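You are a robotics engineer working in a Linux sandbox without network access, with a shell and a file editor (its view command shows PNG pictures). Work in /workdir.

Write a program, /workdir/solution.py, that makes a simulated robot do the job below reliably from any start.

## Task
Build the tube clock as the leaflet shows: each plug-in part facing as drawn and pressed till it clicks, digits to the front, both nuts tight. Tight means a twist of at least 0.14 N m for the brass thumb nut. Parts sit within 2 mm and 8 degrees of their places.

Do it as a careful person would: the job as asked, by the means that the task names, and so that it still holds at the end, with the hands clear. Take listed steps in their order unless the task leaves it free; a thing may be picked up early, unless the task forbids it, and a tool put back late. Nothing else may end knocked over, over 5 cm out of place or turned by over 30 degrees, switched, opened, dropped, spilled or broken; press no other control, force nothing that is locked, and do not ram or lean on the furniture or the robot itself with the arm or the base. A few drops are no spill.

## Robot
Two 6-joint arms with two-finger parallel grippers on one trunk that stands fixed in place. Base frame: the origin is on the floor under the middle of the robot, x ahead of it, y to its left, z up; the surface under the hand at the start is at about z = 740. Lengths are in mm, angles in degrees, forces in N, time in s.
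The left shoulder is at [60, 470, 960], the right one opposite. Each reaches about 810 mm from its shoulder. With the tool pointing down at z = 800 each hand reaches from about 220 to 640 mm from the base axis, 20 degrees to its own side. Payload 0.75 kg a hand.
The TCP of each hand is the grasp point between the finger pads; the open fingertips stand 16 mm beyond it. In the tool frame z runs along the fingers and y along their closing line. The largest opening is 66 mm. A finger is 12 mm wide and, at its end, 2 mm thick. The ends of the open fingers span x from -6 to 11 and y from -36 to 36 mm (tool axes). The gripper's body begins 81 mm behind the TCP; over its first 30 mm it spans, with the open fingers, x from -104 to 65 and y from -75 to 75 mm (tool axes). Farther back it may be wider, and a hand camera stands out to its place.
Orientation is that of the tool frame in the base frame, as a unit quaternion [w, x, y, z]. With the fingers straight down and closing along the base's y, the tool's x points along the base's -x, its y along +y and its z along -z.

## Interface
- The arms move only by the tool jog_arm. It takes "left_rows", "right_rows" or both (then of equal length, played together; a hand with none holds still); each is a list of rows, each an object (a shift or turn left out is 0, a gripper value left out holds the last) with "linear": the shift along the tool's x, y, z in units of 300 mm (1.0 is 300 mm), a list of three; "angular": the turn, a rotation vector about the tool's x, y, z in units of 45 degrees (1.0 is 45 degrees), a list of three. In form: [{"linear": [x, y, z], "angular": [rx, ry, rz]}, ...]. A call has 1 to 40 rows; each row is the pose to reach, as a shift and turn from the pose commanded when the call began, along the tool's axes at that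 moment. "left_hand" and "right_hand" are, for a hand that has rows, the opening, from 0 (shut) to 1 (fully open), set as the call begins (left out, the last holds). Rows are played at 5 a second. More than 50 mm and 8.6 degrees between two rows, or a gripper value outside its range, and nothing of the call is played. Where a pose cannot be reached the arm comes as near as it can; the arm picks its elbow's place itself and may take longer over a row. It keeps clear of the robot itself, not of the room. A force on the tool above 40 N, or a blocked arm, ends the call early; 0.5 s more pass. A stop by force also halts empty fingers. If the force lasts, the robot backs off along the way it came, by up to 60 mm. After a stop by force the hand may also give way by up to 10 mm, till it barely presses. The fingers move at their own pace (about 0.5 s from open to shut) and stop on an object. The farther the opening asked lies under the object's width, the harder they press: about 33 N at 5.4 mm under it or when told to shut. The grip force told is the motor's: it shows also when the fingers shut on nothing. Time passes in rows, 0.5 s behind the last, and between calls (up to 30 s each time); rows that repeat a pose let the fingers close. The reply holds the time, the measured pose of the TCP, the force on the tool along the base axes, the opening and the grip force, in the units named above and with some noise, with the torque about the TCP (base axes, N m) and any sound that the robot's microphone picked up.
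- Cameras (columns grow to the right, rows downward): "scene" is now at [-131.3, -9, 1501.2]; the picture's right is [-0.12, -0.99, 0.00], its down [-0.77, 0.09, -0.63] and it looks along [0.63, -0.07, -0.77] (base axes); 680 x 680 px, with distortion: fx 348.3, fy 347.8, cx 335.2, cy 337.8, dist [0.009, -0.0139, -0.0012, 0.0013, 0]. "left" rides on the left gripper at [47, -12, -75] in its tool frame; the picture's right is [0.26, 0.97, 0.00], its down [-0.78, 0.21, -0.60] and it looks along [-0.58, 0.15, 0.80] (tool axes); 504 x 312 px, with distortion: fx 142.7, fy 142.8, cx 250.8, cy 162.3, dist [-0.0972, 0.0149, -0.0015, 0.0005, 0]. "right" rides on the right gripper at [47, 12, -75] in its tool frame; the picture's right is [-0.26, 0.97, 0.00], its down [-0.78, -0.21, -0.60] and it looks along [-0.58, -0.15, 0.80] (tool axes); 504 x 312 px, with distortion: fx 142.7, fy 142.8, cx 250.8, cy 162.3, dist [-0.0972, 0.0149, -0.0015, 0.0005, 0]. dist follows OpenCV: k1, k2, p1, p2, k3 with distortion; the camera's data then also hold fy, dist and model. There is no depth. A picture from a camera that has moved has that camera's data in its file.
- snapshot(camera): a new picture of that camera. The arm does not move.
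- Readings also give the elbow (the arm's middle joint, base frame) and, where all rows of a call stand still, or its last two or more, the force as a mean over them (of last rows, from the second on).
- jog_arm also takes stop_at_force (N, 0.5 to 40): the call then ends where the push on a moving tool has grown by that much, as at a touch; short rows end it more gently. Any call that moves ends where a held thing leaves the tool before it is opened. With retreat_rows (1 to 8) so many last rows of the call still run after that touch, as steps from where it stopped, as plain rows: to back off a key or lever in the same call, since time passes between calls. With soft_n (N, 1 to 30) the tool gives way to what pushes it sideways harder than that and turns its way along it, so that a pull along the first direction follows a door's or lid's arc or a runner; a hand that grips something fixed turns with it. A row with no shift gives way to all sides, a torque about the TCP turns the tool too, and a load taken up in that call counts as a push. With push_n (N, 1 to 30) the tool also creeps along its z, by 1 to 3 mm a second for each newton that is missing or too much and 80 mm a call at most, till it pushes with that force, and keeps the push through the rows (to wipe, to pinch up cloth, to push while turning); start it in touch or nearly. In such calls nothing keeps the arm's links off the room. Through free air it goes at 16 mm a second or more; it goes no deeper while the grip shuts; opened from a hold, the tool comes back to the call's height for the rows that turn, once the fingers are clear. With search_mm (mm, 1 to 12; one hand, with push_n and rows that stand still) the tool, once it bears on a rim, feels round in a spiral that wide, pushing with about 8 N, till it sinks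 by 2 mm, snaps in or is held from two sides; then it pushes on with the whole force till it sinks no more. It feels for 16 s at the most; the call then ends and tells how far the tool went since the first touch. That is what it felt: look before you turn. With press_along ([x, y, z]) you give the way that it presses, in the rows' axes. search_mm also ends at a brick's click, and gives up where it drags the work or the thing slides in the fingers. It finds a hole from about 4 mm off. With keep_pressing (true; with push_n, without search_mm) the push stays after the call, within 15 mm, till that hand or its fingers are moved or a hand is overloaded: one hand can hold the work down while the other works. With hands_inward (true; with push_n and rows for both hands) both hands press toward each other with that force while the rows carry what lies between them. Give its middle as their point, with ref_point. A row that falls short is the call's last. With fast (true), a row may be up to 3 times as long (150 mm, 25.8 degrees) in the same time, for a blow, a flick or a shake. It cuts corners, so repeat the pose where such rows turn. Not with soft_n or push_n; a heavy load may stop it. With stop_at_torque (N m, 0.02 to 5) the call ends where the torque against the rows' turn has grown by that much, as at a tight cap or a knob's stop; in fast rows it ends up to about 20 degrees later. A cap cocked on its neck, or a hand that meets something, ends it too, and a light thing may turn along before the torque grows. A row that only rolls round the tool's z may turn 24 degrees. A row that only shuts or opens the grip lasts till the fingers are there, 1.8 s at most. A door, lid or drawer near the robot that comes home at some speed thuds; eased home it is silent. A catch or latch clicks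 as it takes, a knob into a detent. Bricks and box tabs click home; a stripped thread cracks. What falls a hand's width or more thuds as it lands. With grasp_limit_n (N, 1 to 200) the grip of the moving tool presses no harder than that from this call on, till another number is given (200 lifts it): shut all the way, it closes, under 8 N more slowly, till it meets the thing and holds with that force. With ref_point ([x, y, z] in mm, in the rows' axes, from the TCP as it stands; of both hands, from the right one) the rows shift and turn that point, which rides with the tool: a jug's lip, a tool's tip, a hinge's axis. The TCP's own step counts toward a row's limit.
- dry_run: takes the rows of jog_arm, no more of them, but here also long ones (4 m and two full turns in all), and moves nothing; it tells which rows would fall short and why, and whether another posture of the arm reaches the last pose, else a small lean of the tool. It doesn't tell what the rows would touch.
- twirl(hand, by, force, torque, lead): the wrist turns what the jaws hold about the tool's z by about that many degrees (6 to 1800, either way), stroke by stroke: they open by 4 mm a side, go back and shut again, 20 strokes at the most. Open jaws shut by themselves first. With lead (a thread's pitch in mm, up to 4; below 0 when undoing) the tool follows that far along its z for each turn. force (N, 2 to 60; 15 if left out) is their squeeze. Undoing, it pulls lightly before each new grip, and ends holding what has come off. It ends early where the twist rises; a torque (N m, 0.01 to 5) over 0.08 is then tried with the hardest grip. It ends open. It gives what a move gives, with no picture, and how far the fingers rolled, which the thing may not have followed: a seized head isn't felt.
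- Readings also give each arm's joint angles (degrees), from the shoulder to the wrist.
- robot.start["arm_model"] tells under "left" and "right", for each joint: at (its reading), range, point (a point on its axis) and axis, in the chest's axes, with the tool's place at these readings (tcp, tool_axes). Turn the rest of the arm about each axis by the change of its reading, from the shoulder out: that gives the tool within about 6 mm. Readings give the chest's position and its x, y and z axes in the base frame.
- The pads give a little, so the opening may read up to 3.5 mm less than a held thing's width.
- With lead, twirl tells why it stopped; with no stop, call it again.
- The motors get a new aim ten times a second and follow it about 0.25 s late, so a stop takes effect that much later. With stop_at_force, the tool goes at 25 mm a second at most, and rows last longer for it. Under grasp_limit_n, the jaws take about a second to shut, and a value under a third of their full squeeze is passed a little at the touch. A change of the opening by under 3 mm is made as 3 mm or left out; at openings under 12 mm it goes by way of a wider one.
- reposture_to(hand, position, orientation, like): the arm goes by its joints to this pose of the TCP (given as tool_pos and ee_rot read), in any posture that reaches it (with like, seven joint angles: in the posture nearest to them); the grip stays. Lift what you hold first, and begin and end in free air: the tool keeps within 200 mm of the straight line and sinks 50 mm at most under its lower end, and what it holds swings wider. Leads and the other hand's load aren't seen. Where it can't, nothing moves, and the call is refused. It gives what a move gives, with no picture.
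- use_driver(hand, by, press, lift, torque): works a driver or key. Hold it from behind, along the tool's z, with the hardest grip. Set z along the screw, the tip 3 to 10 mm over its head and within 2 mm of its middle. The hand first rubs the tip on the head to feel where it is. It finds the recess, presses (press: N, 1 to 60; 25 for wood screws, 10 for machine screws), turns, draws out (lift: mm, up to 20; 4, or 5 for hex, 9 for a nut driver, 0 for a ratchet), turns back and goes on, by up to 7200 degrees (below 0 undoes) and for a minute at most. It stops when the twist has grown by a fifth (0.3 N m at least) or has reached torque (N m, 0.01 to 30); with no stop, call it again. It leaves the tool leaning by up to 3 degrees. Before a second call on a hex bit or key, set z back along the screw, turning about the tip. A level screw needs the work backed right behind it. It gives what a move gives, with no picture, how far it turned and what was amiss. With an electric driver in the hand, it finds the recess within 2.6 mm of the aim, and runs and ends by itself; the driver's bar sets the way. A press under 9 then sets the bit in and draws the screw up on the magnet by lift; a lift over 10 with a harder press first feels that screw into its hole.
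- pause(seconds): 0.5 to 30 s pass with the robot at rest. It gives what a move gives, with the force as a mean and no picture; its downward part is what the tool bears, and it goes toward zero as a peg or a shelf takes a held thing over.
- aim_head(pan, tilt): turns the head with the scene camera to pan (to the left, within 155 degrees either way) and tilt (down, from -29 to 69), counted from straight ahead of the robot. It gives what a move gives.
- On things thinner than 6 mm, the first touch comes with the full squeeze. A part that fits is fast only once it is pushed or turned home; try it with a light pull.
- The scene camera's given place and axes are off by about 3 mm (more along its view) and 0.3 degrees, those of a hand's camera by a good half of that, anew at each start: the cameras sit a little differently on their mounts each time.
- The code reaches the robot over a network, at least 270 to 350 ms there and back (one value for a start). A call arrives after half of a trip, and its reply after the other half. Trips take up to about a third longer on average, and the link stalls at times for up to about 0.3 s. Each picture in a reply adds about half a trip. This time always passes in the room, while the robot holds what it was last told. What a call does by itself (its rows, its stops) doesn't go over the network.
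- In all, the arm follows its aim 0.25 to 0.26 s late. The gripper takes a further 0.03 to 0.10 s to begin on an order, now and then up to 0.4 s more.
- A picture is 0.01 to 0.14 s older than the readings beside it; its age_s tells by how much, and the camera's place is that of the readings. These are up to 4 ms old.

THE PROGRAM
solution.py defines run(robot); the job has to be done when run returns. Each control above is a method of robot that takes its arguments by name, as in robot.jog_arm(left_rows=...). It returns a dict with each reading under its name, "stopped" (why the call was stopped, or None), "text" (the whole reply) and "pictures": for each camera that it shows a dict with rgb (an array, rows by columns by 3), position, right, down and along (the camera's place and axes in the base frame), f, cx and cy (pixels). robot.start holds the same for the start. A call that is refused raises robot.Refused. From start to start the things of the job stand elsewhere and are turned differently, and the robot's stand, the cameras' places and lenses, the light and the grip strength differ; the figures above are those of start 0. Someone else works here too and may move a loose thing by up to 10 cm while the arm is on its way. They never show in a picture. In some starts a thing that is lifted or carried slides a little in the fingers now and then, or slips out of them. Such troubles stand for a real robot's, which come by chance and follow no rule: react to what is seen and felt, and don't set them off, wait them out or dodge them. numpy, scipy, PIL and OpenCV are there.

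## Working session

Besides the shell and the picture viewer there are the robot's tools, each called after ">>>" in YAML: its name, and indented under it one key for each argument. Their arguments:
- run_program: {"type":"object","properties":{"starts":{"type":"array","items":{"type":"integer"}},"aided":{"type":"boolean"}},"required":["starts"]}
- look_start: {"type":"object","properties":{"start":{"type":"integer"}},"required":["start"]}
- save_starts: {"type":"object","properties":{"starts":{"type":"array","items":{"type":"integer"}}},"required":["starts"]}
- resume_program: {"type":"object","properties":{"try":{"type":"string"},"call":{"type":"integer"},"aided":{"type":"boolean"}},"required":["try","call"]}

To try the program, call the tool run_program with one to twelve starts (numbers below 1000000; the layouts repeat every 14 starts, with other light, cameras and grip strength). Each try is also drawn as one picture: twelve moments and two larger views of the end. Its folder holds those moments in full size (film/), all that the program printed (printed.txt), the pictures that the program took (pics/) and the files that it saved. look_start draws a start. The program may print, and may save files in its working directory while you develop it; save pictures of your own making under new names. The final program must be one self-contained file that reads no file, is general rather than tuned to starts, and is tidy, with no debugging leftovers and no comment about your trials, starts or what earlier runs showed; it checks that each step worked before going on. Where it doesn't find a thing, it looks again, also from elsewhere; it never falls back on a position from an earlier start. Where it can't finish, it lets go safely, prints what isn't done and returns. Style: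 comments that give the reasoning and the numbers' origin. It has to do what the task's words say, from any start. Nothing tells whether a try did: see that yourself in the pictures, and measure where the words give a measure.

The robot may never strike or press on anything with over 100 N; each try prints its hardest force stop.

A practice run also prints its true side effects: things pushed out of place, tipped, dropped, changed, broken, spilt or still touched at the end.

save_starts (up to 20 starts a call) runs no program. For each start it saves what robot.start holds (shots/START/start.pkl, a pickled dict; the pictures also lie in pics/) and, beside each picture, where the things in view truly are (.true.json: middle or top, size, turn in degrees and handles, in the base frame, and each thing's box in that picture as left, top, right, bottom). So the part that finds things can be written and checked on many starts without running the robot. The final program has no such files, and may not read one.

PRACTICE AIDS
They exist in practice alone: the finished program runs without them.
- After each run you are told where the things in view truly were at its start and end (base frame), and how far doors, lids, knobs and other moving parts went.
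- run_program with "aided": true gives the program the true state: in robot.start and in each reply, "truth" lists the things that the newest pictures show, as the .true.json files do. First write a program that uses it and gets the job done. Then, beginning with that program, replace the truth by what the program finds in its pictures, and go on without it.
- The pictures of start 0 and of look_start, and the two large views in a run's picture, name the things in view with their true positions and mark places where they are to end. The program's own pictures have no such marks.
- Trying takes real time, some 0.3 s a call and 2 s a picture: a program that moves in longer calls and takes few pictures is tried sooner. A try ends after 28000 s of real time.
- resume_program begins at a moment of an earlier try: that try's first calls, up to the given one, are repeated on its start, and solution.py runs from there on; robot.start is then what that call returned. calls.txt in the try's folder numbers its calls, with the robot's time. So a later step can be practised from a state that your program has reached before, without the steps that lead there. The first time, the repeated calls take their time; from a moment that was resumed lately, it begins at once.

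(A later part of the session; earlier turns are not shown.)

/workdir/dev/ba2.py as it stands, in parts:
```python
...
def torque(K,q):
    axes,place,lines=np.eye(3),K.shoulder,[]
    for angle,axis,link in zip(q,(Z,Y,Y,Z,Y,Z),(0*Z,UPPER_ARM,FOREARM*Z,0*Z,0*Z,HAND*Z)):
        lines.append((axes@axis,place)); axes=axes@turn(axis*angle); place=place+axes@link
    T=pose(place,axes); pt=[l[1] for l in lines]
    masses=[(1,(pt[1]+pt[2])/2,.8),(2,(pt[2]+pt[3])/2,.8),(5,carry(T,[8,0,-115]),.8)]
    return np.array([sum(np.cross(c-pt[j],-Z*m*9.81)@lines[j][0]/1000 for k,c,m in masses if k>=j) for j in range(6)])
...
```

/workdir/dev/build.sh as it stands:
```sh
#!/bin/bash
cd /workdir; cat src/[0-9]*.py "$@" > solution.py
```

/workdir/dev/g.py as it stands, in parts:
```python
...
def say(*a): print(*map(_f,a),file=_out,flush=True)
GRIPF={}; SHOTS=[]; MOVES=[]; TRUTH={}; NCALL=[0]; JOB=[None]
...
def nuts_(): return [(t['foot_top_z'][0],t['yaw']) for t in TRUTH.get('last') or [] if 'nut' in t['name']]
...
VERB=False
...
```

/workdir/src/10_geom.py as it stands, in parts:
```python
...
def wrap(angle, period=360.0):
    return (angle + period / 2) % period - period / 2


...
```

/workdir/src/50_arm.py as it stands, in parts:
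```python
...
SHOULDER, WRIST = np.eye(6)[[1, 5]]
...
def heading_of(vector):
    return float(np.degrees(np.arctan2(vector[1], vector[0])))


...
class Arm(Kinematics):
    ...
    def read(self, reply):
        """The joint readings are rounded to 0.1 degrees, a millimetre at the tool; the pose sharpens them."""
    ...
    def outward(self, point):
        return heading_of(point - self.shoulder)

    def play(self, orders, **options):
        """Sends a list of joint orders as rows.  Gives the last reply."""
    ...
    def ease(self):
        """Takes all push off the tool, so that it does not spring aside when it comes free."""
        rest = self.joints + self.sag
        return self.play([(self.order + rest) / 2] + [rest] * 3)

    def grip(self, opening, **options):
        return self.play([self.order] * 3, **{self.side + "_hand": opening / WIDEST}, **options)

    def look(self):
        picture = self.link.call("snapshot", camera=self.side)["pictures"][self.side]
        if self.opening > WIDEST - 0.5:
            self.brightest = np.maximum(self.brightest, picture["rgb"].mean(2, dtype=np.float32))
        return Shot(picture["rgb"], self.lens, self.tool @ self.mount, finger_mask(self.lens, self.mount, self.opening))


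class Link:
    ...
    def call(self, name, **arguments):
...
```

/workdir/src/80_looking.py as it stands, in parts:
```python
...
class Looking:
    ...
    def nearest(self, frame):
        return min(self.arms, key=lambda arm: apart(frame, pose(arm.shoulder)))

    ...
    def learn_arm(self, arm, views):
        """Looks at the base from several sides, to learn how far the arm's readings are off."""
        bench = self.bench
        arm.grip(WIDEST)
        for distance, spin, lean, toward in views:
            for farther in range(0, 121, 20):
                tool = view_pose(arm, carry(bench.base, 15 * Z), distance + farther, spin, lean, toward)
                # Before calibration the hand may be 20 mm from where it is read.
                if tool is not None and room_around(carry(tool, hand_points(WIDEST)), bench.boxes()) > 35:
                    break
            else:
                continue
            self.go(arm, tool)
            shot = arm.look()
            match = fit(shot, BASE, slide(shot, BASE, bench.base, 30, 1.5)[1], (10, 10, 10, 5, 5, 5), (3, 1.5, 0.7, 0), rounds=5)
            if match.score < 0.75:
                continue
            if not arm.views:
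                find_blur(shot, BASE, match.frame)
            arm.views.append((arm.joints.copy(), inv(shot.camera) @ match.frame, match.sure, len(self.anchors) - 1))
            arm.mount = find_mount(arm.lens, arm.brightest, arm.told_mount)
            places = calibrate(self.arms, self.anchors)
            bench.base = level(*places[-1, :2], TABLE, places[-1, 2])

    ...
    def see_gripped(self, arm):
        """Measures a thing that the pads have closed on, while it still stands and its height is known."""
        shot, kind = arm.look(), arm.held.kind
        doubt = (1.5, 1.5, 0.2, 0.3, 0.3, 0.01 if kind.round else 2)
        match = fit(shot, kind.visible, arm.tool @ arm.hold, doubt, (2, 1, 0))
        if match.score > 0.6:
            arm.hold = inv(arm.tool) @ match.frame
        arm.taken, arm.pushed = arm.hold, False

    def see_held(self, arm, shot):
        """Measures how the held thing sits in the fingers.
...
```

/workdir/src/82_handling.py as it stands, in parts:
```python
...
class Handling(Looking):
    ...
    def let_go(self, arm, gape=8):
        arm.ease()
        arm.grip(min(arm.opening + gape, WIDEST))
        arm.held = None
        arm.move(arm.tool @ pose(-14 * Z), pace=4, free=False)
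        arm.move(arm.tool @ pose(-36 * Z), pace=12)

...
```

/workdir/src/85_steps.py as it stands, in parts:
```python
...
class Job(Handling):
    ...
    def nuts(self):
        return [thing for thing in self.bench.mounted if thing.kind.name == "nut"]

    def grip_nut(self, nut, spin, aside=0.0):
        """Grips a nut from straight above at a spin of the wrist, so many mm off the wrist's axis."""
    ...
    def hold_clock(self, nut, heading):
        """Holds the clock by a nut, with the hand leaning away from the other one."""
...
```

```bash
cd /workdir && cat runs/041_start5/out.txt | cut -c1-170 | head -330
```

```text
survey #0 base err [11.0 0.6 0.0] -0.2 plat [13.3 1.0 0.0] 0.3|slee [14.7 -2.6 -0.0]|slee [9.9 0.3 0.0]|nut [15.3 -0.3 0.0]|nut [12.6 -1.6 0.0]|buzz [11.0 -1.7 -0.0]|chip
learn right 7 blur 1.0 mount [1.3 0.8 2.4] off [-1.9 -0.1 -0.3 4.7 -0.0 -0.9] stand [1.6 -0.4 0.0] err [7.3 1.5 0.0] -0.5
== place_base call 18
  plan base [388.3 -21.5] -128.45 right lean -0 roll -0 w 19 to [300.0 -20.0] leeway 13.04 23.78
   loose #8 base 0.94 spot 0.00 moved [0.0 -0.2 -0.1] err [7.3 1.3 0.0] -0.5
   loose #9 base 0.92 spot 0.00 moved [0.0 -0.0 -0.0] err [7.3 1.3 0.0] -0.5
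   gripped #10 0.88 moved [0.3 -0.2 -0.1 0.0] tip 19.5 err [7.1 1.1 0.1] -0.6
  took base open 17.2 grip 32.7 call 38
   held #11 0.89 moved [0.0 0.0 -0.4 0.1 -0.4 0.0] err [6.9 1.4 -0.1] -0.6 tilt 2
survey #12 base err [5.3 1.4 0.0] -0.1 plat [9.6 1.8 0.0] 0.3|slee [11.0 -1.8 -0.0]|slee [6.2 1.2 0.0]|nut [11.6 0.5 0.0]|buzz [7.3 -0.9 -0.0]|nut [8.9 -0.8 0.0]|chip [8.
learn right 10 blur 1.0 mount [1.3 0.8 2.3] off [-1.7 -0.2 -0.2 4.6 0.1 -0.7] stand [1.9 -0.6 0.0] err [5.6 1.7 0.0] -0.2
learn left 7 blur 0.55 mount [-3.2 -0.6 2.6] off [-0.5 0.2 -0.1 1.4 -2.4 2.3] stand [-0.5 0.3 0.0] err [6.1 1.5 0.0] -0.2
== chip call 72
  plan chip [613.6 -339.9] -72.0 right lean 5 roll -0 w 16 to [318.3 35.4] leeway 8.93 14.44
   loose #23 chip 0.87 0.58 0.71 0.56 spot 0.72 moved [-5.2 2.2 0.7] err [4.4 0.3 -0.0] -0.3
   loose #24 chip 0.88 0.04 0.45 0.32 spot 0.78 moved [0.5 0.2 0.1] err [4.9 0.5 -0.0] -0.2
   table right 2.59 err [5.0 -0.9 2.6] -0.2
   gripped #25 0.79 moved [0.0 -0.1 0.0 -0.3] tip 2.64 err [4.9 -0.6 2.6] 0.1
  took chip open 14.4 grip 33.1 call 86
   held #26 0.61 err [6.2 1.5 -0.3] 0.1 tilt 1
   held #27 0.69 err [7.2 1.2 0.1] -0.2
  land [0.0 0.0] 4 calls depth 0.23 at [0.9 0.1]
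  land [0.0 0.0] 14 calls depth 1.24 at [0.3 -0.5]
   press 4.0 F [2.8 3.8 3.3] moved [0.2 -0.5 -1.0] z 18.7
   press 10.0 F [0.5 0.7 12.6] moved [0.0 -0.2 -0.1] z 18.6
   press 8.0 F [-0.9 -1.1 8.3] moved [-0.5 -1.0 -2.4] None
   HEARD snap 124
   press 15.0 F [3.2 6.0 17.7] moved [0.1 0.3 -0.9] None
>> chip: in place call 126 cpu 93
== red module call 126
  plan red module [298.2 -180.7] -40.0 right lean -0 roll -0 w 18 to [317.6 -18.2] leeway 31.1 21.09
   loose #29 red module 0.92 0.65 0.65 0.74 spot 0.68 moved [-1.6 2.2 -1.4] err [5.6 1.4 0.0] -0.4
   loose #30 red module 0.88 0.48 0.32 0.59 spot 0.67 moved [-1.0 0.1 0.2] err [4.6 1.5 0.0] -0.2
   table right 0.61 err [4.7 1.3 0.6] -0.2
   gripped #31 0.75 moved [-0.4 0.2 0.0 -0.9] tip 3.42 err [4.8 1.9 0.1] 0.8
  took red module open 17.2 grip 33.5 call 141
   held #32 0.9 err [5.8 1.7 -0.1] 0.7
   held #33 0.94 err [5.3 0.5 -0.2] 0.6
  land [0.0 0.0] 2 calls depth -0.15 at [-0.1 1.6]
  land [0.0 0.0] 5 calls depth 1.87 at [-0.3 0.5]
   press 4.0 F [0.5 3.2 3.3] moved [-0.1 0.2 -0.3] z 18.8
   press 10.0 F [-0.9 -0.7 11.3] moved [0.0 -0.1 -0.2] z 18.6
   press 8.0 F [-0.1 -0.4 10.3] moved [-0.2 -0.4 -0.1] None
   HEARD snap 168
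   press 15.0 F [2.2 2.7 19.4] moved [0.0 -0.3 -1.1] None
>> red module: in place call 170 cpu 98
== blue module call 170
  plan blue module [430.6 -166.4] 150.0 right lean -0 roll -0 w 18 to [317.2 -60.5] leeway 26.21 27.33
   loose #35 blue module 0.85 0.66 0.70 0.63 spot 0.75 moved [-1.8 0.2 8.4] err [5.8 -0.2 -0.5] 0.4
   loose #36 blue module 0.79 0.45 0.48 0.42 spot 0.77 moved [0.6 -0.3 -0.0] err [6.5 -0.5 -0.5] 0.4
   table right 1.16 err [6.1 -0.2 0.7] 0.4
   gripped #37 0.89 moved [-0.5 -0.3 -0.0 0.2] tip 3.88 err [5.5 -0.4 0.7] 0.1
  took blue module open 17.2 grip 33.0 call 186
   held #38 0.86 err [6.2 1.3 -0.3] -0.8 tilt 1
   held #39 0.95 err [6.6 1.2 -0.4] -0.5 tilt 1
  land [0.0 0.0] 2 calls depth -0.21 at [-0.7 0.6]
  land [0.0 0.0] 7 calls depth 2.2 at [0.3 -0.4]
   press 4.0 F [1.5 1.9 4.8] moved [0.1 0.0 -0.2] z 18.6
   press 10.0 F [1.8 -0.8 10.9] moved [0.1 -0.1 -0.0] z 18.6
   press 8.0 F [0.6 -0.3 9.4] moved [-0.0 -0.3 0.1] None
   press 15.0 F [1.2 -0.4 16.9] moved [-0.0 -0.2 -0.2] None
   HEARD snap 217
   press 21.0 F [1.8 0.6 21.7] moved [0.2 0.0 -0.9] None
>> blue module: in place call 219 cpu 101
== buzzer call 219
  plan buzzer [423.1 -336.7] 0.0 right lean -0 roll -0 w 12 to [316.4 -90.8] leeway 33.15 31.49
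   loose #41 buzzer 0.99 spot 0.96 moved [-3.4 1.0 -0.0] err [4.7 0.3 -0.0]
   loose #42 buzzer 0.99 spot 0.83 moved [0.8 0.0 -0.0] err [5.6 0.3 -0.0]
   table right 1.57 err [5.0 -0.0 1.6]
   gripped #43 0.98 moved [-0.7 -0.0 0.0 -0.0] tip 5.03 err [5.3 0.6 1.1]
  took buzzer open 10.3 grip 33.4 call 232
   held #44 0.94 err [5.4 1.9 -0.2] tilt 1
   held #45 0.94 err [5.8 1.8 -0.7]
  land [0.0 0.0] 2 calls depth 0.4 at [0.5 -0.3]
  land [0.0 0.0] 8 calls depth 2.2 at [0.1 -0.3]
   press 4.0 F [1.7 0.2 5.1] moved [-0.2 0.1 -0.0] z 18.8
   press 10.0 F [1.3 1.0 11.9] moved [-0.0 -0.2 -0.2] z 18.6
   press 8.0 F [0.4 -1.1 12.8] moved [0.0 -0.3 -0.2] None
   HEARD snap 261
   press 15.0 F [-1.1 0.0 20.1] moved [-0.5 -0.3 -0.7] None
>> buzzer: in place call 263 cpu 105
== sleeve call 263
  plan sleeve [371.0 -165.7] 0.0 right lean -0 roll -0 w 14 to [302.7 -118.6] leeway 32.88 36.29
   loose #47 sleeve 0.99 spot 0.96 moved [-2.2 -1.3 0.0] err [4.8 -0.0 0.0]
   loose #48 sleeve 0.98 spot 0.97 moved [1.0 0.7 0.0] err [5.9 0.7 0.0]
   table right 0.68 err [5.7 0.5 0.7]
   gripped #49 0.97 moved [-1.0 0.1 -0.0 0.0] tip 7.53 err [5.7 1.1 0.7]
  took sleeve open 12.6 grip 33.3 call 279
   held #50 0.71 err [5.3 1.6 -0.6]
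   held #51 0.69 err [5.8 1.8 0.0]
  land [0.0 0.0] 8 calls depth 1.05 at [-0.2 -0.0]
  land [0.0 0.0] 7 calls depth 4.08 at [-1.2 0.1]
  lower 6.5 depth 8.71 F [0.6 1.2 -0.1]
   held #52 0.82 err [6.0 1.0 -0.0]
  lower 31.0 depth 30.77 F [0.2 0.5 -1.0]
>> sleeve: in place call 308 cpu 108
== sleeve call 308
  plan sleeve [609.7 -293.7] 0.0 right lean 10 roll 0 w 14 to [305.1 77.0] leeway 15.29 11.48
   loose #53 sleeve 0.96 spot 0.85 moved [-6.6 0.3 0.0] err [5.2 -1.4 -0.0]
   loose #54 sleeve 0.98 spot 0.90 moved [1.0 -0.3 0.0] err [6.2 -1.7 -0.0]
   table right 2.46 err [4.7 -1.8 2.5]
   gripped #55 0.96 moved [0.1 -0.2 -0.0 -0.0] tip 8.44 err [4.5 -1.5 2.4]
  took sleeve open 12.1 grip 32.8 call 323
   held #56 0.97 err [7.1 1.3 -0.7] tilt 1
   held #57 0.94 err [6.9 1.1 -1.1]
  land [0.0 0.0] 8 calls depth 4.35 at [-0.9 -0.8]
  lower 6.5 depth 4.39 F [-0.1 -0.1 0.6]
   held #58 0.96 err [7.2 1.5 -0.0]
  lower 31.0 depth 31.72 F [0.8 2.2 -1.5]
>> sleeve: in place call 346 cpu 112
== plate call 346
  plan plate [600.4 -54.1] -124.71 right lean 15 roll -12 w 14 to [300.4 -20.9] leeway 0.64 23.07
   loose #59 plate 0.90 0.89 spot 0.00 moved [-3.6 -2.0 -0.1] err [6.8 -0.1 0.4] 0.1
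   loose #60 plate 0.89 0.89 spot 0.00 moved [-0.4 0.3 0.1] err [6.4 0.2 0.7] 0.2
   gripped #61 0.89 moved [-0.1 0.7 0.0 -2.2] tip -3.42 err [6.2 -0.7 0.9] -0.4
  took plate open 12.7 grip 33.7 call 360
   held #62 0.81 moved [0.3 -0.1 -0.5 -0.3 -0.8 -0.5] err [6.2 1.4 -0.3] -0.6 tilt 1
   held #63 0.86 moved [-0.1 0.2 -0.1 0.1 -0.2 -0.1] err [6.2 1.3 -0.1] -0.3 tilt 1
  land [0.0 0.0] 6 calls depth 4.36 at [1.2 -1.0 1.2 -0.7]
  lower 6.5 depth 8.66 F [1.0 1.3 -2.0]
   held #64 0.85 moved [-0.2 0.3 -0.8 -0.1 -2.1 -0.5] err [6.2 1.3 0.7] -0.4
  lower 12.5 depth 12.0 F [0.7 0.2 -1.5]
  mounted #65 plate 0.93 [-0.0 -0.3 -0.1 -0.5 -0.1 0.0] true err [6.6 1.1 -1.0] -0.5
>> plate: in place call 379 cpu 121
== nut call 379
  plan nut [521.7 -304.6] 0.0 right lean -0 roll -0 w 21.0 to [301.6 -119.0] leeway 24.22 38.37
   loose #66 nut 0.84 spot 0.67 moved [-4.0 -1.0 -0.0] err [5.7 -1.6 0.0]
   loose #67 nut 0.83 spot 0.79 moved [0.8 0.7 0.0] err [6.5 -0.9 0.0]
   table right 1.94 err [5.7 -0.8 1.9]
   gripped #68 0.76 moved [-0.0 -0.2 -0.0 0.0] tip 2.43 err [4.7 -0.1 1.4] tilt 1
  took nut open 19.4 grip 32.7 call 396
   held #69 0.81 moved [-0.6 -0.1 -1.3 0.1 -2.7 -0.1] err [5.4 1.9 1.0] tilt 1
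   held #70 0.82 moved [0.0 0.0 -0.3 -0.0 -0.2 0.0] err [6.3 1.9 1.2] tilt 3
  land [0.0 0.0] 4 calls depth 1.41 at [0.9 -0.3]
  land [0.0 0.0] 8 calls depth 1.23 at [0.6 -0.4]
   held #71 0.84 moved [-0.3 -0.2 0.6 0.1 0.3 -0.0] err [6.9 1.6 0.5] tilt 3
  land [0.8 0.0] 3 calls depth 0.9 at [0.3 0.0]
  land [-0.8 0.0] 4 calls depth 1.65 at [0.0 -0.0]
  lower 4.7 depth 5.23 F [2.4 3.8 -2.1]
   held #72 0.88 moved [0.9 0.3 1.0 -0.1 2.6 0.1] err [5.9 1.8 -0.1] tilt 1
  lower 4.7 depth 6.17 F [2.4 3.8 -2.1]
>> nut: in place call 429 cpu 148
   base #75 0.71 0.97 moved [0.3 -3.1 -0.0 0.2] err [6.3 1.1 -0.9] -0.0
   base #77 0.72 0.97 moved [-0.4 -3.0 -0.1 0.2] err [6.9 1.4 -0.6] -0.6
   call 505 stopped in row 12 (right hand): the torque grew by the amount asked; the commanded pose is 
  down 79 calls [(779.0, -39.0), (740.0, -55.0)]
== nut call 508
  plan nut [566.4 -210.4] 0.0 right lean 10 roll 0 w 21.0 to [305.7 67.6] leeway 16.39 15.11
   loose #81 nut 0.95 spot 0.77 moved [-6.4 -0.1 0.0] err [5.9 0.6 0.0]
   loose #82 nut 0.93 spot 0.72 moved [0.9 -0.7 0.0] err [6.8 -0.1 0.0]
   table right 1.6 err [5.9 -0.4 1.6]
   gripped #83 0.86 moved [0.3 -0.2 -0.0 0.0] tip 2.22 err [5.7 -0.8 1.6]
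  took nut open 19.2 grip 33.0 call 527
   held #84 0.88 err [6.5 2.2 -0.7] tilt 1
   held #85 0.79 moved [-0.7 -0.2 -0.9 0.1 -4.1 0.0] err [7.4 2.4 0.4]
  land [0.0 0.0] 3 calls depth 1.12 at [-0.6 -0.1]
  land [0.0 0.0] 4 calls depth 4.55 at [-0.1 -0.7]
  lower 4.7 depth 4.55 F [-1.8 -2.6 3.8]
   held #86 0.83 moved [0.7 0.2 0.9 -0.1 4.1 -0.0] err [7.5 2.2 -0.3]
  lower 4.7 depth 5.45 F [-1.8 -2.6 3.8]
>> nut: in place call 544 cpu 178
   base #90 0.79 0.96 moved [0.9 2.5 0.2 -0.7] err [7.0 1.2 0.1] 0.4
   base #92 0.8 0.95 moved [1.9 3.4 -0.1 -1.2] err [6.3 1.2 -0.1] -0.1
   call 626 stopped in row 10 (left hand): the torque grew by the amount asked; the commanded pose is  
  down 85 calls [(779.0, -42.0), (779.0, -17.0)]
== tighten call 629
  helper 19.1 [(779.0, -42.0), (780.0, -17.0)] [-96.0]
   T 0.13 0.14 0.16 0.21 0.17 0.26 0.24
>> nut: tight at 0.25 N m call 660 cpu 193
== tighten call 660
  helper 19.4 [(780.0, -71.0), (780.0, -17.0)] [-97.0]
   T 0.05 0.09 0.14 0.17 0.18 0.24 0.23 0.22 0.09 0.16 0.25 0.30
>> nut: tight at 0.28 N m call 695 cpu 196
== tube call 695
  face #101 3 views 0.92 err [7.2 1.0 -0.6] -0.5
  plan tube [555.2 201.0] -71.48 left lean -0 roll -0 w 19.0 to [297.2 59.2] leeway 14.09 33.55
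   loose #102 tube 0.84 spot 0.00 moved [0.1 -0.2 -0.0] err [7.3 0.7 -0.6] -0.5
   loose #103 tube 0.79 spot 0.00 moved [0.1 -0.0 0.0] err [7.4 0.7 -0.6] -0.5
   gripped #104 0.82 moved [-0.1 0.2 -0.0 1.5] tip 43.96 err [7.5 0.7 -0.6] -2.0 tilt 1
  took tube open 17.2 grip 33.0 call 722
   held #105 0.58 err [7.1 1.8 0.1] -1.4 tilt 1
   held #106 0.52 err [7.3 1.9 0.2] -1.9 tilt 1
  land [0.0 0.0] 1 calls depth 4.08 at [-0.9 -0.1]
  lower 6.5 depth 8.12 F [1.8 -1.6 -0.7]
   held #107 0.74 moved [4.4 -1.0 0.8 0.5 5.7 -0.1] err [5.7 2.0 -0.6] -2.0
  lower 18.5 depth 16.66 F [-1.2 2.3 -0.5]
   press 8.0 F [-0.9 0.1 11.2] moved [0.2 0.2 0.0] z 22.8
  land [0.0 0.0] 4 calls depth 1.2 at [0.8 0.5]
   press 8.0 F [-1.3 0.4 12.1] moved [-0.0 -0.1 0.0] z 22.8
   held #108 0.75 moved [1.1 0.2 -1.3 -0.1 0.1 -0.1] err [5.4 2.7 0.3] -1.0 tilt 5
  land [0.7 0.0] 15 calls depth 0.02 at [0.6 0.4]
   press 8.0 F [0.8 0.4 4.5] moved [-0.7 2.2 -4.5] z 19.5
   HEARD snap 759
   press 16.0 F [4.0 -4.3 16.1] moved [0.1 0.3 -1.6] z 17.9
>> tube: in place call 763 cpu 206
== tube call 763
  face #111 3 views 0.91 err [6.8 0.9 -0.6] 0.4
  plan tube [563.8 155.9] -92.57 left lean 10 roll 0 w 19.0 to [294.6 32.3] leeway 12.25 34.96
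   loose #112 tube 0.91 spot 0.00 moved [0.1 -0.4 -0.0] err [6.9 0.6 -0.6] 0.4
   loose #113 tube 0.87 spot 0.00 moved [0.2 0.2 -0.0] err [7.1 0.8 -0.6] 0.4
   gripped #114 0.76 moved [-0.1 0.0 0.0 0.3] tip 45.85 err [7.0 0.7 -0.6] 0.2 tilt 1
  took tube open 17.2 grip 32.6 call 786
   held #115 0.71 err [7.1 1.5 0.5] -0.0
   base #115 0.78 0.56 moved [1.7 -2.0 -0.1 -0.7] err [6.2 1.7 -0.1] -0.1
   held #116 0.65 err [7.3 1.9 0.6] 0.0
  land [0.0 0.0] 3 calls depth 2.09 at [0.2 -1.0]
  lower 6.5 depth 6.79 F [1.1 -0.5 -0.5]
   held #117 0.5 err [6.9 1.9 0.1] -0.1
  lower 18.5 depth 14.96 F [-1.6 1.8 -0.6]
   press 8.0 F [-0.1 -0.4 5.0] moved [0.3 1.3 -1.5] z 23.1
  land [0.0 0.0] 11 calls depth 1.3 at [-0.7 -0.0]
   press 8.0 F [0.8 -2.7 7.3] moved [-0.0 0.8 -3.5] z 19.2
   HEARD snap 813
   press 16.0 F [2.3 -2.4 16.7] moved [0.2 -0.0 -1.1] z 18.1
>> tube: in place call 817 cpu 214
== tube call 817
  face #120 3 views 0.89 err [6.7 1.1 -1.0] -1.3
  plan tube [570.7 111.1] -55.29 left lean 20 roll 0 w 19.0 to [277.5 -91.2] leeway 14.81 21.5
   loose #121 tube 0.94 spot 0.00 moved [0.3 -0.1 -0.0] err [7.0 1.0 -1.0] -1.3
   loose #122 tube 0.92 spot 0.00 moved [-0.2 -0.2 0.0] err [6.8 0.9 -1.0] -1.3
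   gripped #123 0.84 moved [-0.4 0.6 0.1 0.3] tip 45.65 err [7.3 0.8 -1.5] -1.6 tilt 2
  took tube open 17.6 grip 33.2 call 839
   held #124 0.72 err [7.8 1.2 -0.3] -1.1 tilt 1
   held #125 0.66 err [7.5 2.2 -1.5] -1.1 tilt 1
  land [0.0 0.0] 1 calls depth 3.67 at [0.1 -0.6]
  lower 6.5 depth 6.64 F [-0.6 2.3 -1.0]
   held #126 0.54 err [7.6 1.1 -0.7] -1.0 tilt 1
  lower 18.5 depth 17.85 F [2.0 -4.2 -0.1]
   press 8.0 F [1.2 -3.0 8.2] moved [-0.3 1.8 -3.6] z 18.1
   HEARD snap 852
   press 16.0 F [0.4 -2.3 14.8] moved [-0.2 0.4 -1.3] z 16.8
>> tube: in place call 856 cpu 223
== tube call 856
  face #129 3 views 0.9 err [6.4 1.2 -0.6] -0.0
  plan tube [605.4 211.2] -84.01 left lean 15 roll 0 w 19.0 to [281.8 -64.3] leeway 12.7 22.91
   loose #130 tube 0.94 spot 0.00 moved [1.0 -0.5 -0.0] err [7.4 0.6 -0.6] -0.0
   loose #131 tube 0.92 spot 0.00 moved [-0.5 0.4 -0.0] err [7.0 1.1 -0.6] -0.0
   gripped #132 0.75 moved [-0.5 -0.0 0.1 -0.2] tip 45.31 err [6.9 0.5 -0.6] 0.1 tilt 1
  took tube open 17.2 grip 33.0 call 885
   held #133 0.7 moved [0.4 -0.1 1.6 0.0 0.3 -0.0] err [6.9 1.9 -0.1] -0.8
   held #134 0.63 moved [-0.4 0.1 -1.6 -0.0 -0.3 0.0] err [6.5 2.0 1.7] -1.2 tilt 1
  land [0.0 0.0] 2 calls depth 4.07 at [-1.9 -2.1]
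  lower 6.5 depth 7.81 F [1.4 -3.2 -0.4]
   held #135 0.41 err [6.9 2.0 2.7] -1.2
  lower 18.5 depth 19.25 F [0.8 -1.5 1.8]
   press 8.0 F [2.7 -5.3 12.0] moved [-0.0 0.2 -0.2] z 20.0
   HEARD snap 899
   press 16.0 F [3.2 -8.5 17.5] moved [-0.1 0.5 -0.8] z 19.2
>> tube: in place call 903 cpu 232
== tube call 903
  face #138 3 views 0.9 err [7.3 0.4 -0.9] -0.8
  plan tube [614.3 165.4] -68.76 left lean 20 roll 0 w 19.0 to [287.4 -29.5] leeway 12.61 31.4
   loose #139 tube 0.94 spot 0.00 moved [0.1 -0.3 0.0] err [7.4 0.1 -0.9] -0.8
   loose #140 tube 0.93 spot 0.00 moved [0.5 0.4 -0.0] err [7.9 0.4 -0.9] -0.8
   gripped #141 0.8 moved [-0.2 -0.5 0.1 -0.6] tip 46.29 err [7.3 0.6 -0.8] -0.1 tilt 1
  took tube open 17.6 grip 32.9 call 927
   held #142 0.69 err [6.3 1.8 -0.0] -0.2 tilt 1
   held #143 0.65 err [6.9 1.9 0.1] -0.2 tilt 1
  land [0.0 0.0] 5 calls depth 4.11 at [-0.9 -0.7]
  lower 6.5 depth 9.61 F [-1.0 2.2 -1.6]
   held #144 0.69 err [6.8 1.2 0.1] -0.3 tilt 1
  lower 18.5 depth 17.31 F [1.7 -5.5 -0.8]
   press 8.0 F [0.0 -1.1 6.2] moved [-1.0 1.8 -3.5] z 18.7
   HEARD snap 943
   press 16.0 F [1.2 -2.9 16.9] moved [-0.0 0.4 -1.4] z 17.3
>> tube: in place call 947 cpu 239
== tube call 947
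  face #147 3 views 0.9 err [7.1 1.3 -0.6] 0.8
  plan tube [623.1 120.3] -107.25 none
  plan tube [623.1 120.3] -107.25 left lean 30 roll -0 w 19.0 to [556.1 201.6] leeway 12.13 19.92
   loose #148 tube 0.93 spot 0.00 moved [-0.1 -0.2 -0.0] err [7.1 1.1 -0.6] 0.8
   loose #149 tube 0.91 spot 0.00 moved [0.5 -0.2 -0.0] err [7.6 0.9 -0.6] 0.8
   gripped #150 0.73 moved [0.3 -1.0 -0.2 -1.1] tip 46.4 err [6.9 1.2 -1.1] 2.0 tilt 2
  took tube open 17.2 grip 33.1 call 969
   held #151 0.77 err [7.4 1.4 -0.7] 2.0 tilt 1
   held #152 0.81 err [7.0 0.5 -0.3] 1.9 tilt 1
  land [0.0 0.0] 5 calls depth 3.04 at [-0.6 0.1]
  lower 6.5 depth 6.83 F [-1.3 0.9 -0.6]
   held #153 0.76 moved [2.1 0.1 -1.7 -0.0 2.4 -0.1] err [5.7 1.4 -0.1] 2.2 tilt 1
  lower 11.0 depth 10.71 F [-1.0 0.4 0.7]
  face #156 3 views 0.91 err [6.3 1.2 -0.4] 0.4
  plan tube [556.3 201.2] -110.58 left lean -0 roll -0 w 19.0 to [290.5 -3.0] leeway 14.24 24.07
   loose #157 tube 0.82 spot 0.00 moved [0.4 -0.2 0.0] err [6.8 1.0 -0.4] 0.4
   loose #158 tube 0.77 spot 0.00 moved [0.1 -0.0 -0.0] err [6.9 1.0 -0.4] 0.4
   gripped #159 0.61 moved [-0.0 -0.1 -0.0 -1.1] tip 44.87 err [6.7 1.0 -0.4] 1.6 tilt 1
  took tube open 17.2 grip 32.6 call 1008
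   held #160 0.58 err [6.1 2.0 0.2] 1.7 tilt 1
   held #161 0.53 err [7.2 1.6 0.7] 1.6 tilt 1
  land [0.0 0.0] 2 calls depth 2.12 at [-1.5 -0.3]
  lower 6.5 depth 6.21 F [2.4 -2.3 0.5]
   held #162 0.37 err [6.7 2.3 0.6] 1.7 tilt 1
  lower 18.5 depth 16.02 F [-2.4 2.6 -0.2]
   press 8.0 F [0.6 -2.3 8.4] moved [-0.7 1.0 -3.9] z 19.5
   HEARD snap 1023
   press 16.0 F [0.5 -2.7 18.0] moved [0.5 0.0 -1.0] z 18.6
>> tube: in place call 1027 cpu 253
>> The clock is built. call 1028 cpu 253
```

```bash
cd /workdir && python - <<'E'
import re
p='src/80_looking.py'; s=open(p).read()
s=s.replace('''        doubt = (1.5, 1.5, 0.2, 0.3, 0.3, 0.01 if kind.round else 2)
''','''        doubt = (1.5, 1.5, 0.2, 0.3, 0.3, 0.01 if kind.round or kind.name == "tube" else 2)
''')
s=s.replace('''        shot = arm.look()
        self.see_held(arm, shot)
        (self.see_base''','''        shot = arm.look()
        # A hole hides a tube's foot, and the rest of it would pass for a tube that has swung.
        if not (arm.pushed and arm.held.kind.name == "tube"):
            self.see_held(arm, shot)
        (self.see_base''')
open(p,'w').write(s)
E
cat > dev/x.py <<'E'
RESUME=('041_start2',630); VERB=False
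def main(job):
    self=job
    def ny(arm):
        arm.look(); return nuts_(), [t['yaw'] for t in TRUTH['last'] if 'clock base' in t['name']]
    for k,(nut,far_nut) in enumerate((job.nuts(),job.nuts()[::-1])):
        place, far = (self.bench.base @ thing.frame for thing in (nut, far_nut))
        heading = heading_of((place - far)[:3, 3])
        helper = self.hold_clock(far_nut, heading)
        spin=np.clip(wrap(self.nearest(place).outward(place[:3, 3]) - heading) - 40, -165, 85)
        arm = self.grip_nut(nut, spin, 1.5)
        say('START',arm.side,'j6',arm.joints[5],'T',arm.torque[2],GRIPF,ny(arm))
        if k==0:
            for i in range(14):
                r=arm.play([arm.order + 4 * WRIST] * 5)
                say('step',i,'j6',arm.joints[5],'lead',arm.order[5]-arm.joints[5],'T %.3f'%arm.torque[2],'open',arm.opening,ny(arm))
            for i in range(6):
                r=arm.play([arm.order - 0.5 * WRIST] * 5)
                say('back',i,'j6',arm.joints[5],'lead',arm.order[5]-arm.joints[5],'T %.3f'%arm.torque[2],'open',arm.opening)
        else:
            r=arm.play([arm.order + a * WRIST for a in np.arange(1,30)*2.0],stop_at_torque=0.14)
            say('stop14',r['stopped'],'j6',arm.joints[5],'T %.3f'%arm.torque[2],ny(arm))
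        arm.ease(); arm.grip(34); arm.held=None
        for i in range(3):
            r=arm.play([arm.order + 4 * WRIST] * 5)
            say('free',i,'j6',arm.joints[5],'lead',arm.order[5]-arm.joints[5],'T %.3f'%arm.torque[2])
        arm = self.grip_nut(nut, spin, 1.5)
        for tq in (0.12,0.15,0.18):
            r=arm.play([arm.order + a * WRIST for a in np.arange(1,30)*1.5],stop_at_torque=tq)
            say('stop',tq,r['stopped'],'j6',arm.joints[5],'T %.3f'%arm.torque[2],ny(arm))
            arm.ease(); arm.grip(34); arm.held=None
            arm = self.grip_nut(nut, spin, 1.5)
        r=arm.play([arm.order + a * WRIST for a in np.arange(1,7)*7.7]+[arm.order+46.2*WRIST]*3)
        say('fast',r['stopped'],'j6',arm.joints[5],'T %.3f'%arm.torque[2],ny(arm))
        arm.ease(); arm.grip(34); arm.held=None
        arm = self.grip_nut(nut, spin, 0)
        r=job.link.call('twirl',hand=arm.side,by=60,force=60,torque=0.2,lead=0.75)
        say('twirl',r['text'][:600].replace('\n',' | ')); arm.order=arm.joints.copy(); say(ny(arm))
        self.let_go(arm,14); self.let_go(helper,14)
E
dev/build.sh dev/g.py dev/x.py; grep -n "^630\|^ *630" runs/041_start2/calls.txt | head -2
```

```text
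630:630 1625.9 s jog_arm
```

>>> resume_program:
  try: "041_start2"
  call: 630
  aided: true

```text
start 2: the program ran to its end; ended at 1988 s after 180 calls; force stops 0; side effects: none; picture: runs/042_start2/film.png
truly, at the start (base frame, mm): clock base middle [379.0, 91.0, 764.0], turned 174.0 degrees; gold cover plate middle [632.0, 31.0, 753.0], turned -77.0 degrees; black sleeve middle [499.0, -94.0, 749.0], turned 99.0 degrees; controller chip middle [476.0, -176.0, 744.0], turned 81.0 degrees; red power module middle [540.0, -108.0, 748.0], turned 18.0 degrees; blue timer module middle [285.0, -76.0, 746.0], turned -132.0 degrees; brass thumb nut middle [530.0, -187.0, 746.0], turned 118.0 degrees; brass thumb nut middle [618.0, -185.0, 746.0], turned -106.0 degrees; digit tube middle [526.0, 293.0, 778.0], turned -45.0 degrees; digit tube middle [554.0, 256.0, 778.0], turned -67.0 degrees; digit tube middle [581.0, 219.0, 778.0], turned -28.0 degrees; digit tube middle [568.0, 324.0, 778.0], turned -58.0 degrees; digit tube middle [595.0, 287.0, 778.0], turned -41.0 degrees; digit tube middle [623.0, 250.0, 778.0], turned -81.0 degrees; tube rack middle [574.0, 271.0, 748.0], turned -53.0 degrees; cover rest middle [632.0, 31.0, 746.0], turned -79.0 degrees
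truly, at the end (base frame, mm): clock base middle [297.0, -21.0, 764.0], turned -95.0 degrees; gold cover plate middle [297.0, -21.0, 778.0], turned -95.0 degrees; black sleeve middle [292.0, -117.0, 767.0], turned 156.0 degrees; brass thumb nut middle [292.0, -118.0, 786.0], turned 114.0 degrees; brass thumb nut middle [310.0, 76.0, 786.0], turned -93.0 degrees; digit tube middle [526.0, 293.0, 778.0], turned -45.0 degrees; digit tube middle [554.0, 256.0, 778.0], turned -67.0 degrees; digit tube middle [581.0, 219.0, 778.0], turned -28.0 degrees; digit tube middle [568.0, 324.0, 778.0], turned -58.0 degrees; digit tube middle [595.0, 287.0, 778.0], turned -41.0 degrees; cover rest middle [633.0, 31.0, 746.0], turned -79.0 degrees; key switch middle [545.0, -351.0, 748.0], turned -100.0 degrees; tube rack middle [574.0, 271.0, 748.0], turned -53.0 degrees
```

```bash
cd /workdir && cut -c1-420 runs/042_start2/out.txt
```

```text
  helper 19.6 [(779.0, 142.0), (779.0, -68.0)] [-92.0]
START right j6 86.11 T 0.06 {'left': 22.6, 'right': 22.6} ([(780.0, 142.0), (780.0, -68.0)], [-92.0])
step 0 j6 89.53 lead 1.22 T 0.060 open 19.3 ([(780.0, 138.0), (780.0, -68.0)], [-92.0])
step 1 j6 93.42 lead 1.33 T 0.090 open 19.3 ([(780.0, 134.0), (780.0, -68.0)], [-92.0])
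step 2 j6 97.23 lead 1.52 T 0.110 open 19.3 ([(780.0, 131.0), (780.0, -68.0)], [-92.0])
step 3 j6 100.81 lead 1.93 T 0.190 open 19.3 ([(780.0, 127.0), (779.0, -68.0)], [-92.0])
step 4 j6 104.8 lead 1.95 T 0.180 open 19.3 ([(780.0, 123.0), (779.0, -68.0)], [-92.0])
step 5 j6 108.91 lead 1.84 T 0.120 open 19.6 ([(780.0, 122.0), (779.0, -68.0)], [-92.0])
step 6 j6 113.02 lead 1.73 T 0.130 open 19.6 ([(780.0, 122.0), (779.0, -68.0)], [-92.0])
step 7 j6 117.19 lead 1.55 T 0.110 open 19.6 ([(780.0, 121.0), (779.0, -68.0)], [-92.0])
step 8 j6 121.4 lead 1.35 T 0.090 open 19.6 ([(780.0, 121.0), (779.0, -68.0)], [-92.0])
step 9 j6 125.79 lead 0.96 T 0.070 open 19.3 ([(780.0, 121.0), (780.0, -68.0)], [-92.0])
step 10 j6 129.49 lead 1.26 T 0.140 open 19.1 ([(780.0, 121.0), (780.0, -68.0)], [-92.0])
step 11 j6 133.18 lead 1.57 T 0.120 open 19.1 ([(780.0, 121.0), (780.0, -68.0)], [-92.0])
step 12 j6 136.81 lead 1.94 T 0.150 open 19.3 ([(780.0, 120.0), (780.0, -68.0)], [-92.0])
step 13 j6 141.01 lead 1.74 T 0.170 open 19.3 ([(780.0, 119.0), (780.0, -68.0)], [-92.0])
back 0 j6 141.33 lead 0.92 T 0.040 open 19.3
back 1 j6 141.33 lead 0.42 T -0.040 open 19.3
back 2 j6 141.04 lead 0.21 T -0.040 open 19.3
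back 3 j6 140.78 lead -0.03 T -0.060 open 19.3
back 4 j6 140.01 lead 0.24 T -0.060 open 19.3
back 5 j6 139.82 lead -0.07 T -0.020 open 19.3
free 0 j6 143.94 lead 0.43 T -0.020
free 1 j6 147.87 lead 0.49 T -0.040
free 2 j6 152.02 lead 0.34 T -0.010
   call 691 stopped in row 15 (right hand): the torque grew by the amount asked; the commanded pose is 
stop 0.12 stopped in row 15 (right hand): the torque grew by the amount asked; the commanded pose is now the measured one j6 105.82 T -0.030 ([(779.0, 119.0), (780.0, -68.0)], [-92.0])
   call 701 stopped in row 15 (right hand): the torque grew by the amount asked; the commanded pose is 
stop 0.15 stopped in row 15 (right hand): the torque grew by the amount asked; the commanded pose is now the measured one j6 105.69 T -0.050 ([(779.0, 118.0), (779.0, -68.0)], [-92.0])
   call 711 stopped in row 18 (right hand): the torque grew by the amount asked; the commanded pose is 
stop 0.18 stopped in row 18 (right hand): the torque grew by the amount asked; the commanded pose is now the measured one j6 110.31 T -0.020 ([(779.0, 116.0), (779.0, -69.0)], [-92.0])
fast None j6 131.98 T 0.040 ([(779.0, 115.0), (779.0, -69.0)], [-93.0])
   call 729 the twist at the wrist rose to the torque asked for 
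twirl t: 1820.2 | left_tool_pos: [307.6, 80.9, 799.7] | left_ee_rot: [0.21, 0.676, 0.67, -0.223] | left_wrist_force: [0.1, -0.4, 0.3] | left_mean force: [-0.06, 0.06, 0.28] | left_torque: [-0.01, -0.04, 0.02] | left_opening: 19.3 | left_grip_force: 23.6 | left_joint angles: [47.3, 26.9, 0.0, 115.7, 68.3, 26.2, -103.5] | left_elbow: [188.1, 331.0, 1200.1] | right_tool_pos: [294.5, -116.8, 798.5] | right_ee_rot: [0.005
([(779.0, 115.0), (779.0, -69.0)], [-93.0])
  helper 19.6 [(780.0, 115.0), (779.0, -69.0)] [-93.0]
START left j6 -165.32 T -0.01 {'left': 23.1, 'right': 22.7} ([(780.0, 115.0), (780.0, -70.0)], [-93.0])
   call 755 stopped in row 16 (left hand): the torque grew by the amount asked; the commanded pose is  
stop14 stopped in row 16 (left hand): the torque grew by the amount asked; the commanded pose is now the measured one j6 -138.23 T -0.130 ([(779.0, 115.0), (780.0, -83.0)], [-94.0])
free 0 j6 -134.95 lead 1.01 T -0.010
free 1 j6 -130.69 lead 0.76 T -0.010
free 2 j6 -126.92 lead 0.98 T -0.020
   call 766 stopped in row 3 (left hand): the torque grew by the amount asked; the commanded pose is n 
stop 0.12 stopped in row 3 (left hand): the torque grew by the amount asked; the commanded pose is now the measured one j6 -163.5 T -0.040 ([(779.0, 114.0), (780.0, -85.0)], [-94.0])
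   call 774 stopped in row 4 (left hand): the torque grew by the amount asked; the commanded pose is n 
stop 0.15 stopped in row 4 (left hand): the torque grew by the amount asked; the commanded pose is now the measured one j6 -163.72 T -0.060 ([(779.0, 114.0), (779.0, -86.0)], [-94.0])
   call 782 stopped in row 6 (left hand): the torque grew by the amount asked; the commanded pose is n 
stop 0.18 stopped in row 6 (left hand): the torque grew by the amount asked; the commanded pose is now the measured one j6 -159.84 T -0.030 ([(779.0, 114.0), (779.0, -88.0)], [-95.0])
fast None j6 -120.1 T 0.150 ([(779.0, 114.0), (780.0, -92.0)], [-95.0])
   call 801 the twist at the wrist rose to the torque asked for 
twirl t: 1972.4 | left_tool_pos: [309.9, 79.4, 797.8] | left_ee_rot: [0.007, 0.755, -0.656, -0.003] | left_wrist_force: [-0.3, 0.1, 0.2] | left_mean force: [0.05, 0.02, 0.05] | left_torque: [-0.03, 0.05, 0.0] | left_opening: 31.3 | left_grip_force: 0.2 | left_joint angles: [57.0, 34.8, 0.0, 90.8, 1.0, 54.4, 154.5] | left_elbow: [180.1, 285.1, 1172.1] | right_tool_pos: [290.7, -117.8, 799.9] | right_ee_rot: [0.213, -0
([(779.0, 114.0), (779.0, -93.0)], [-95.0])
```

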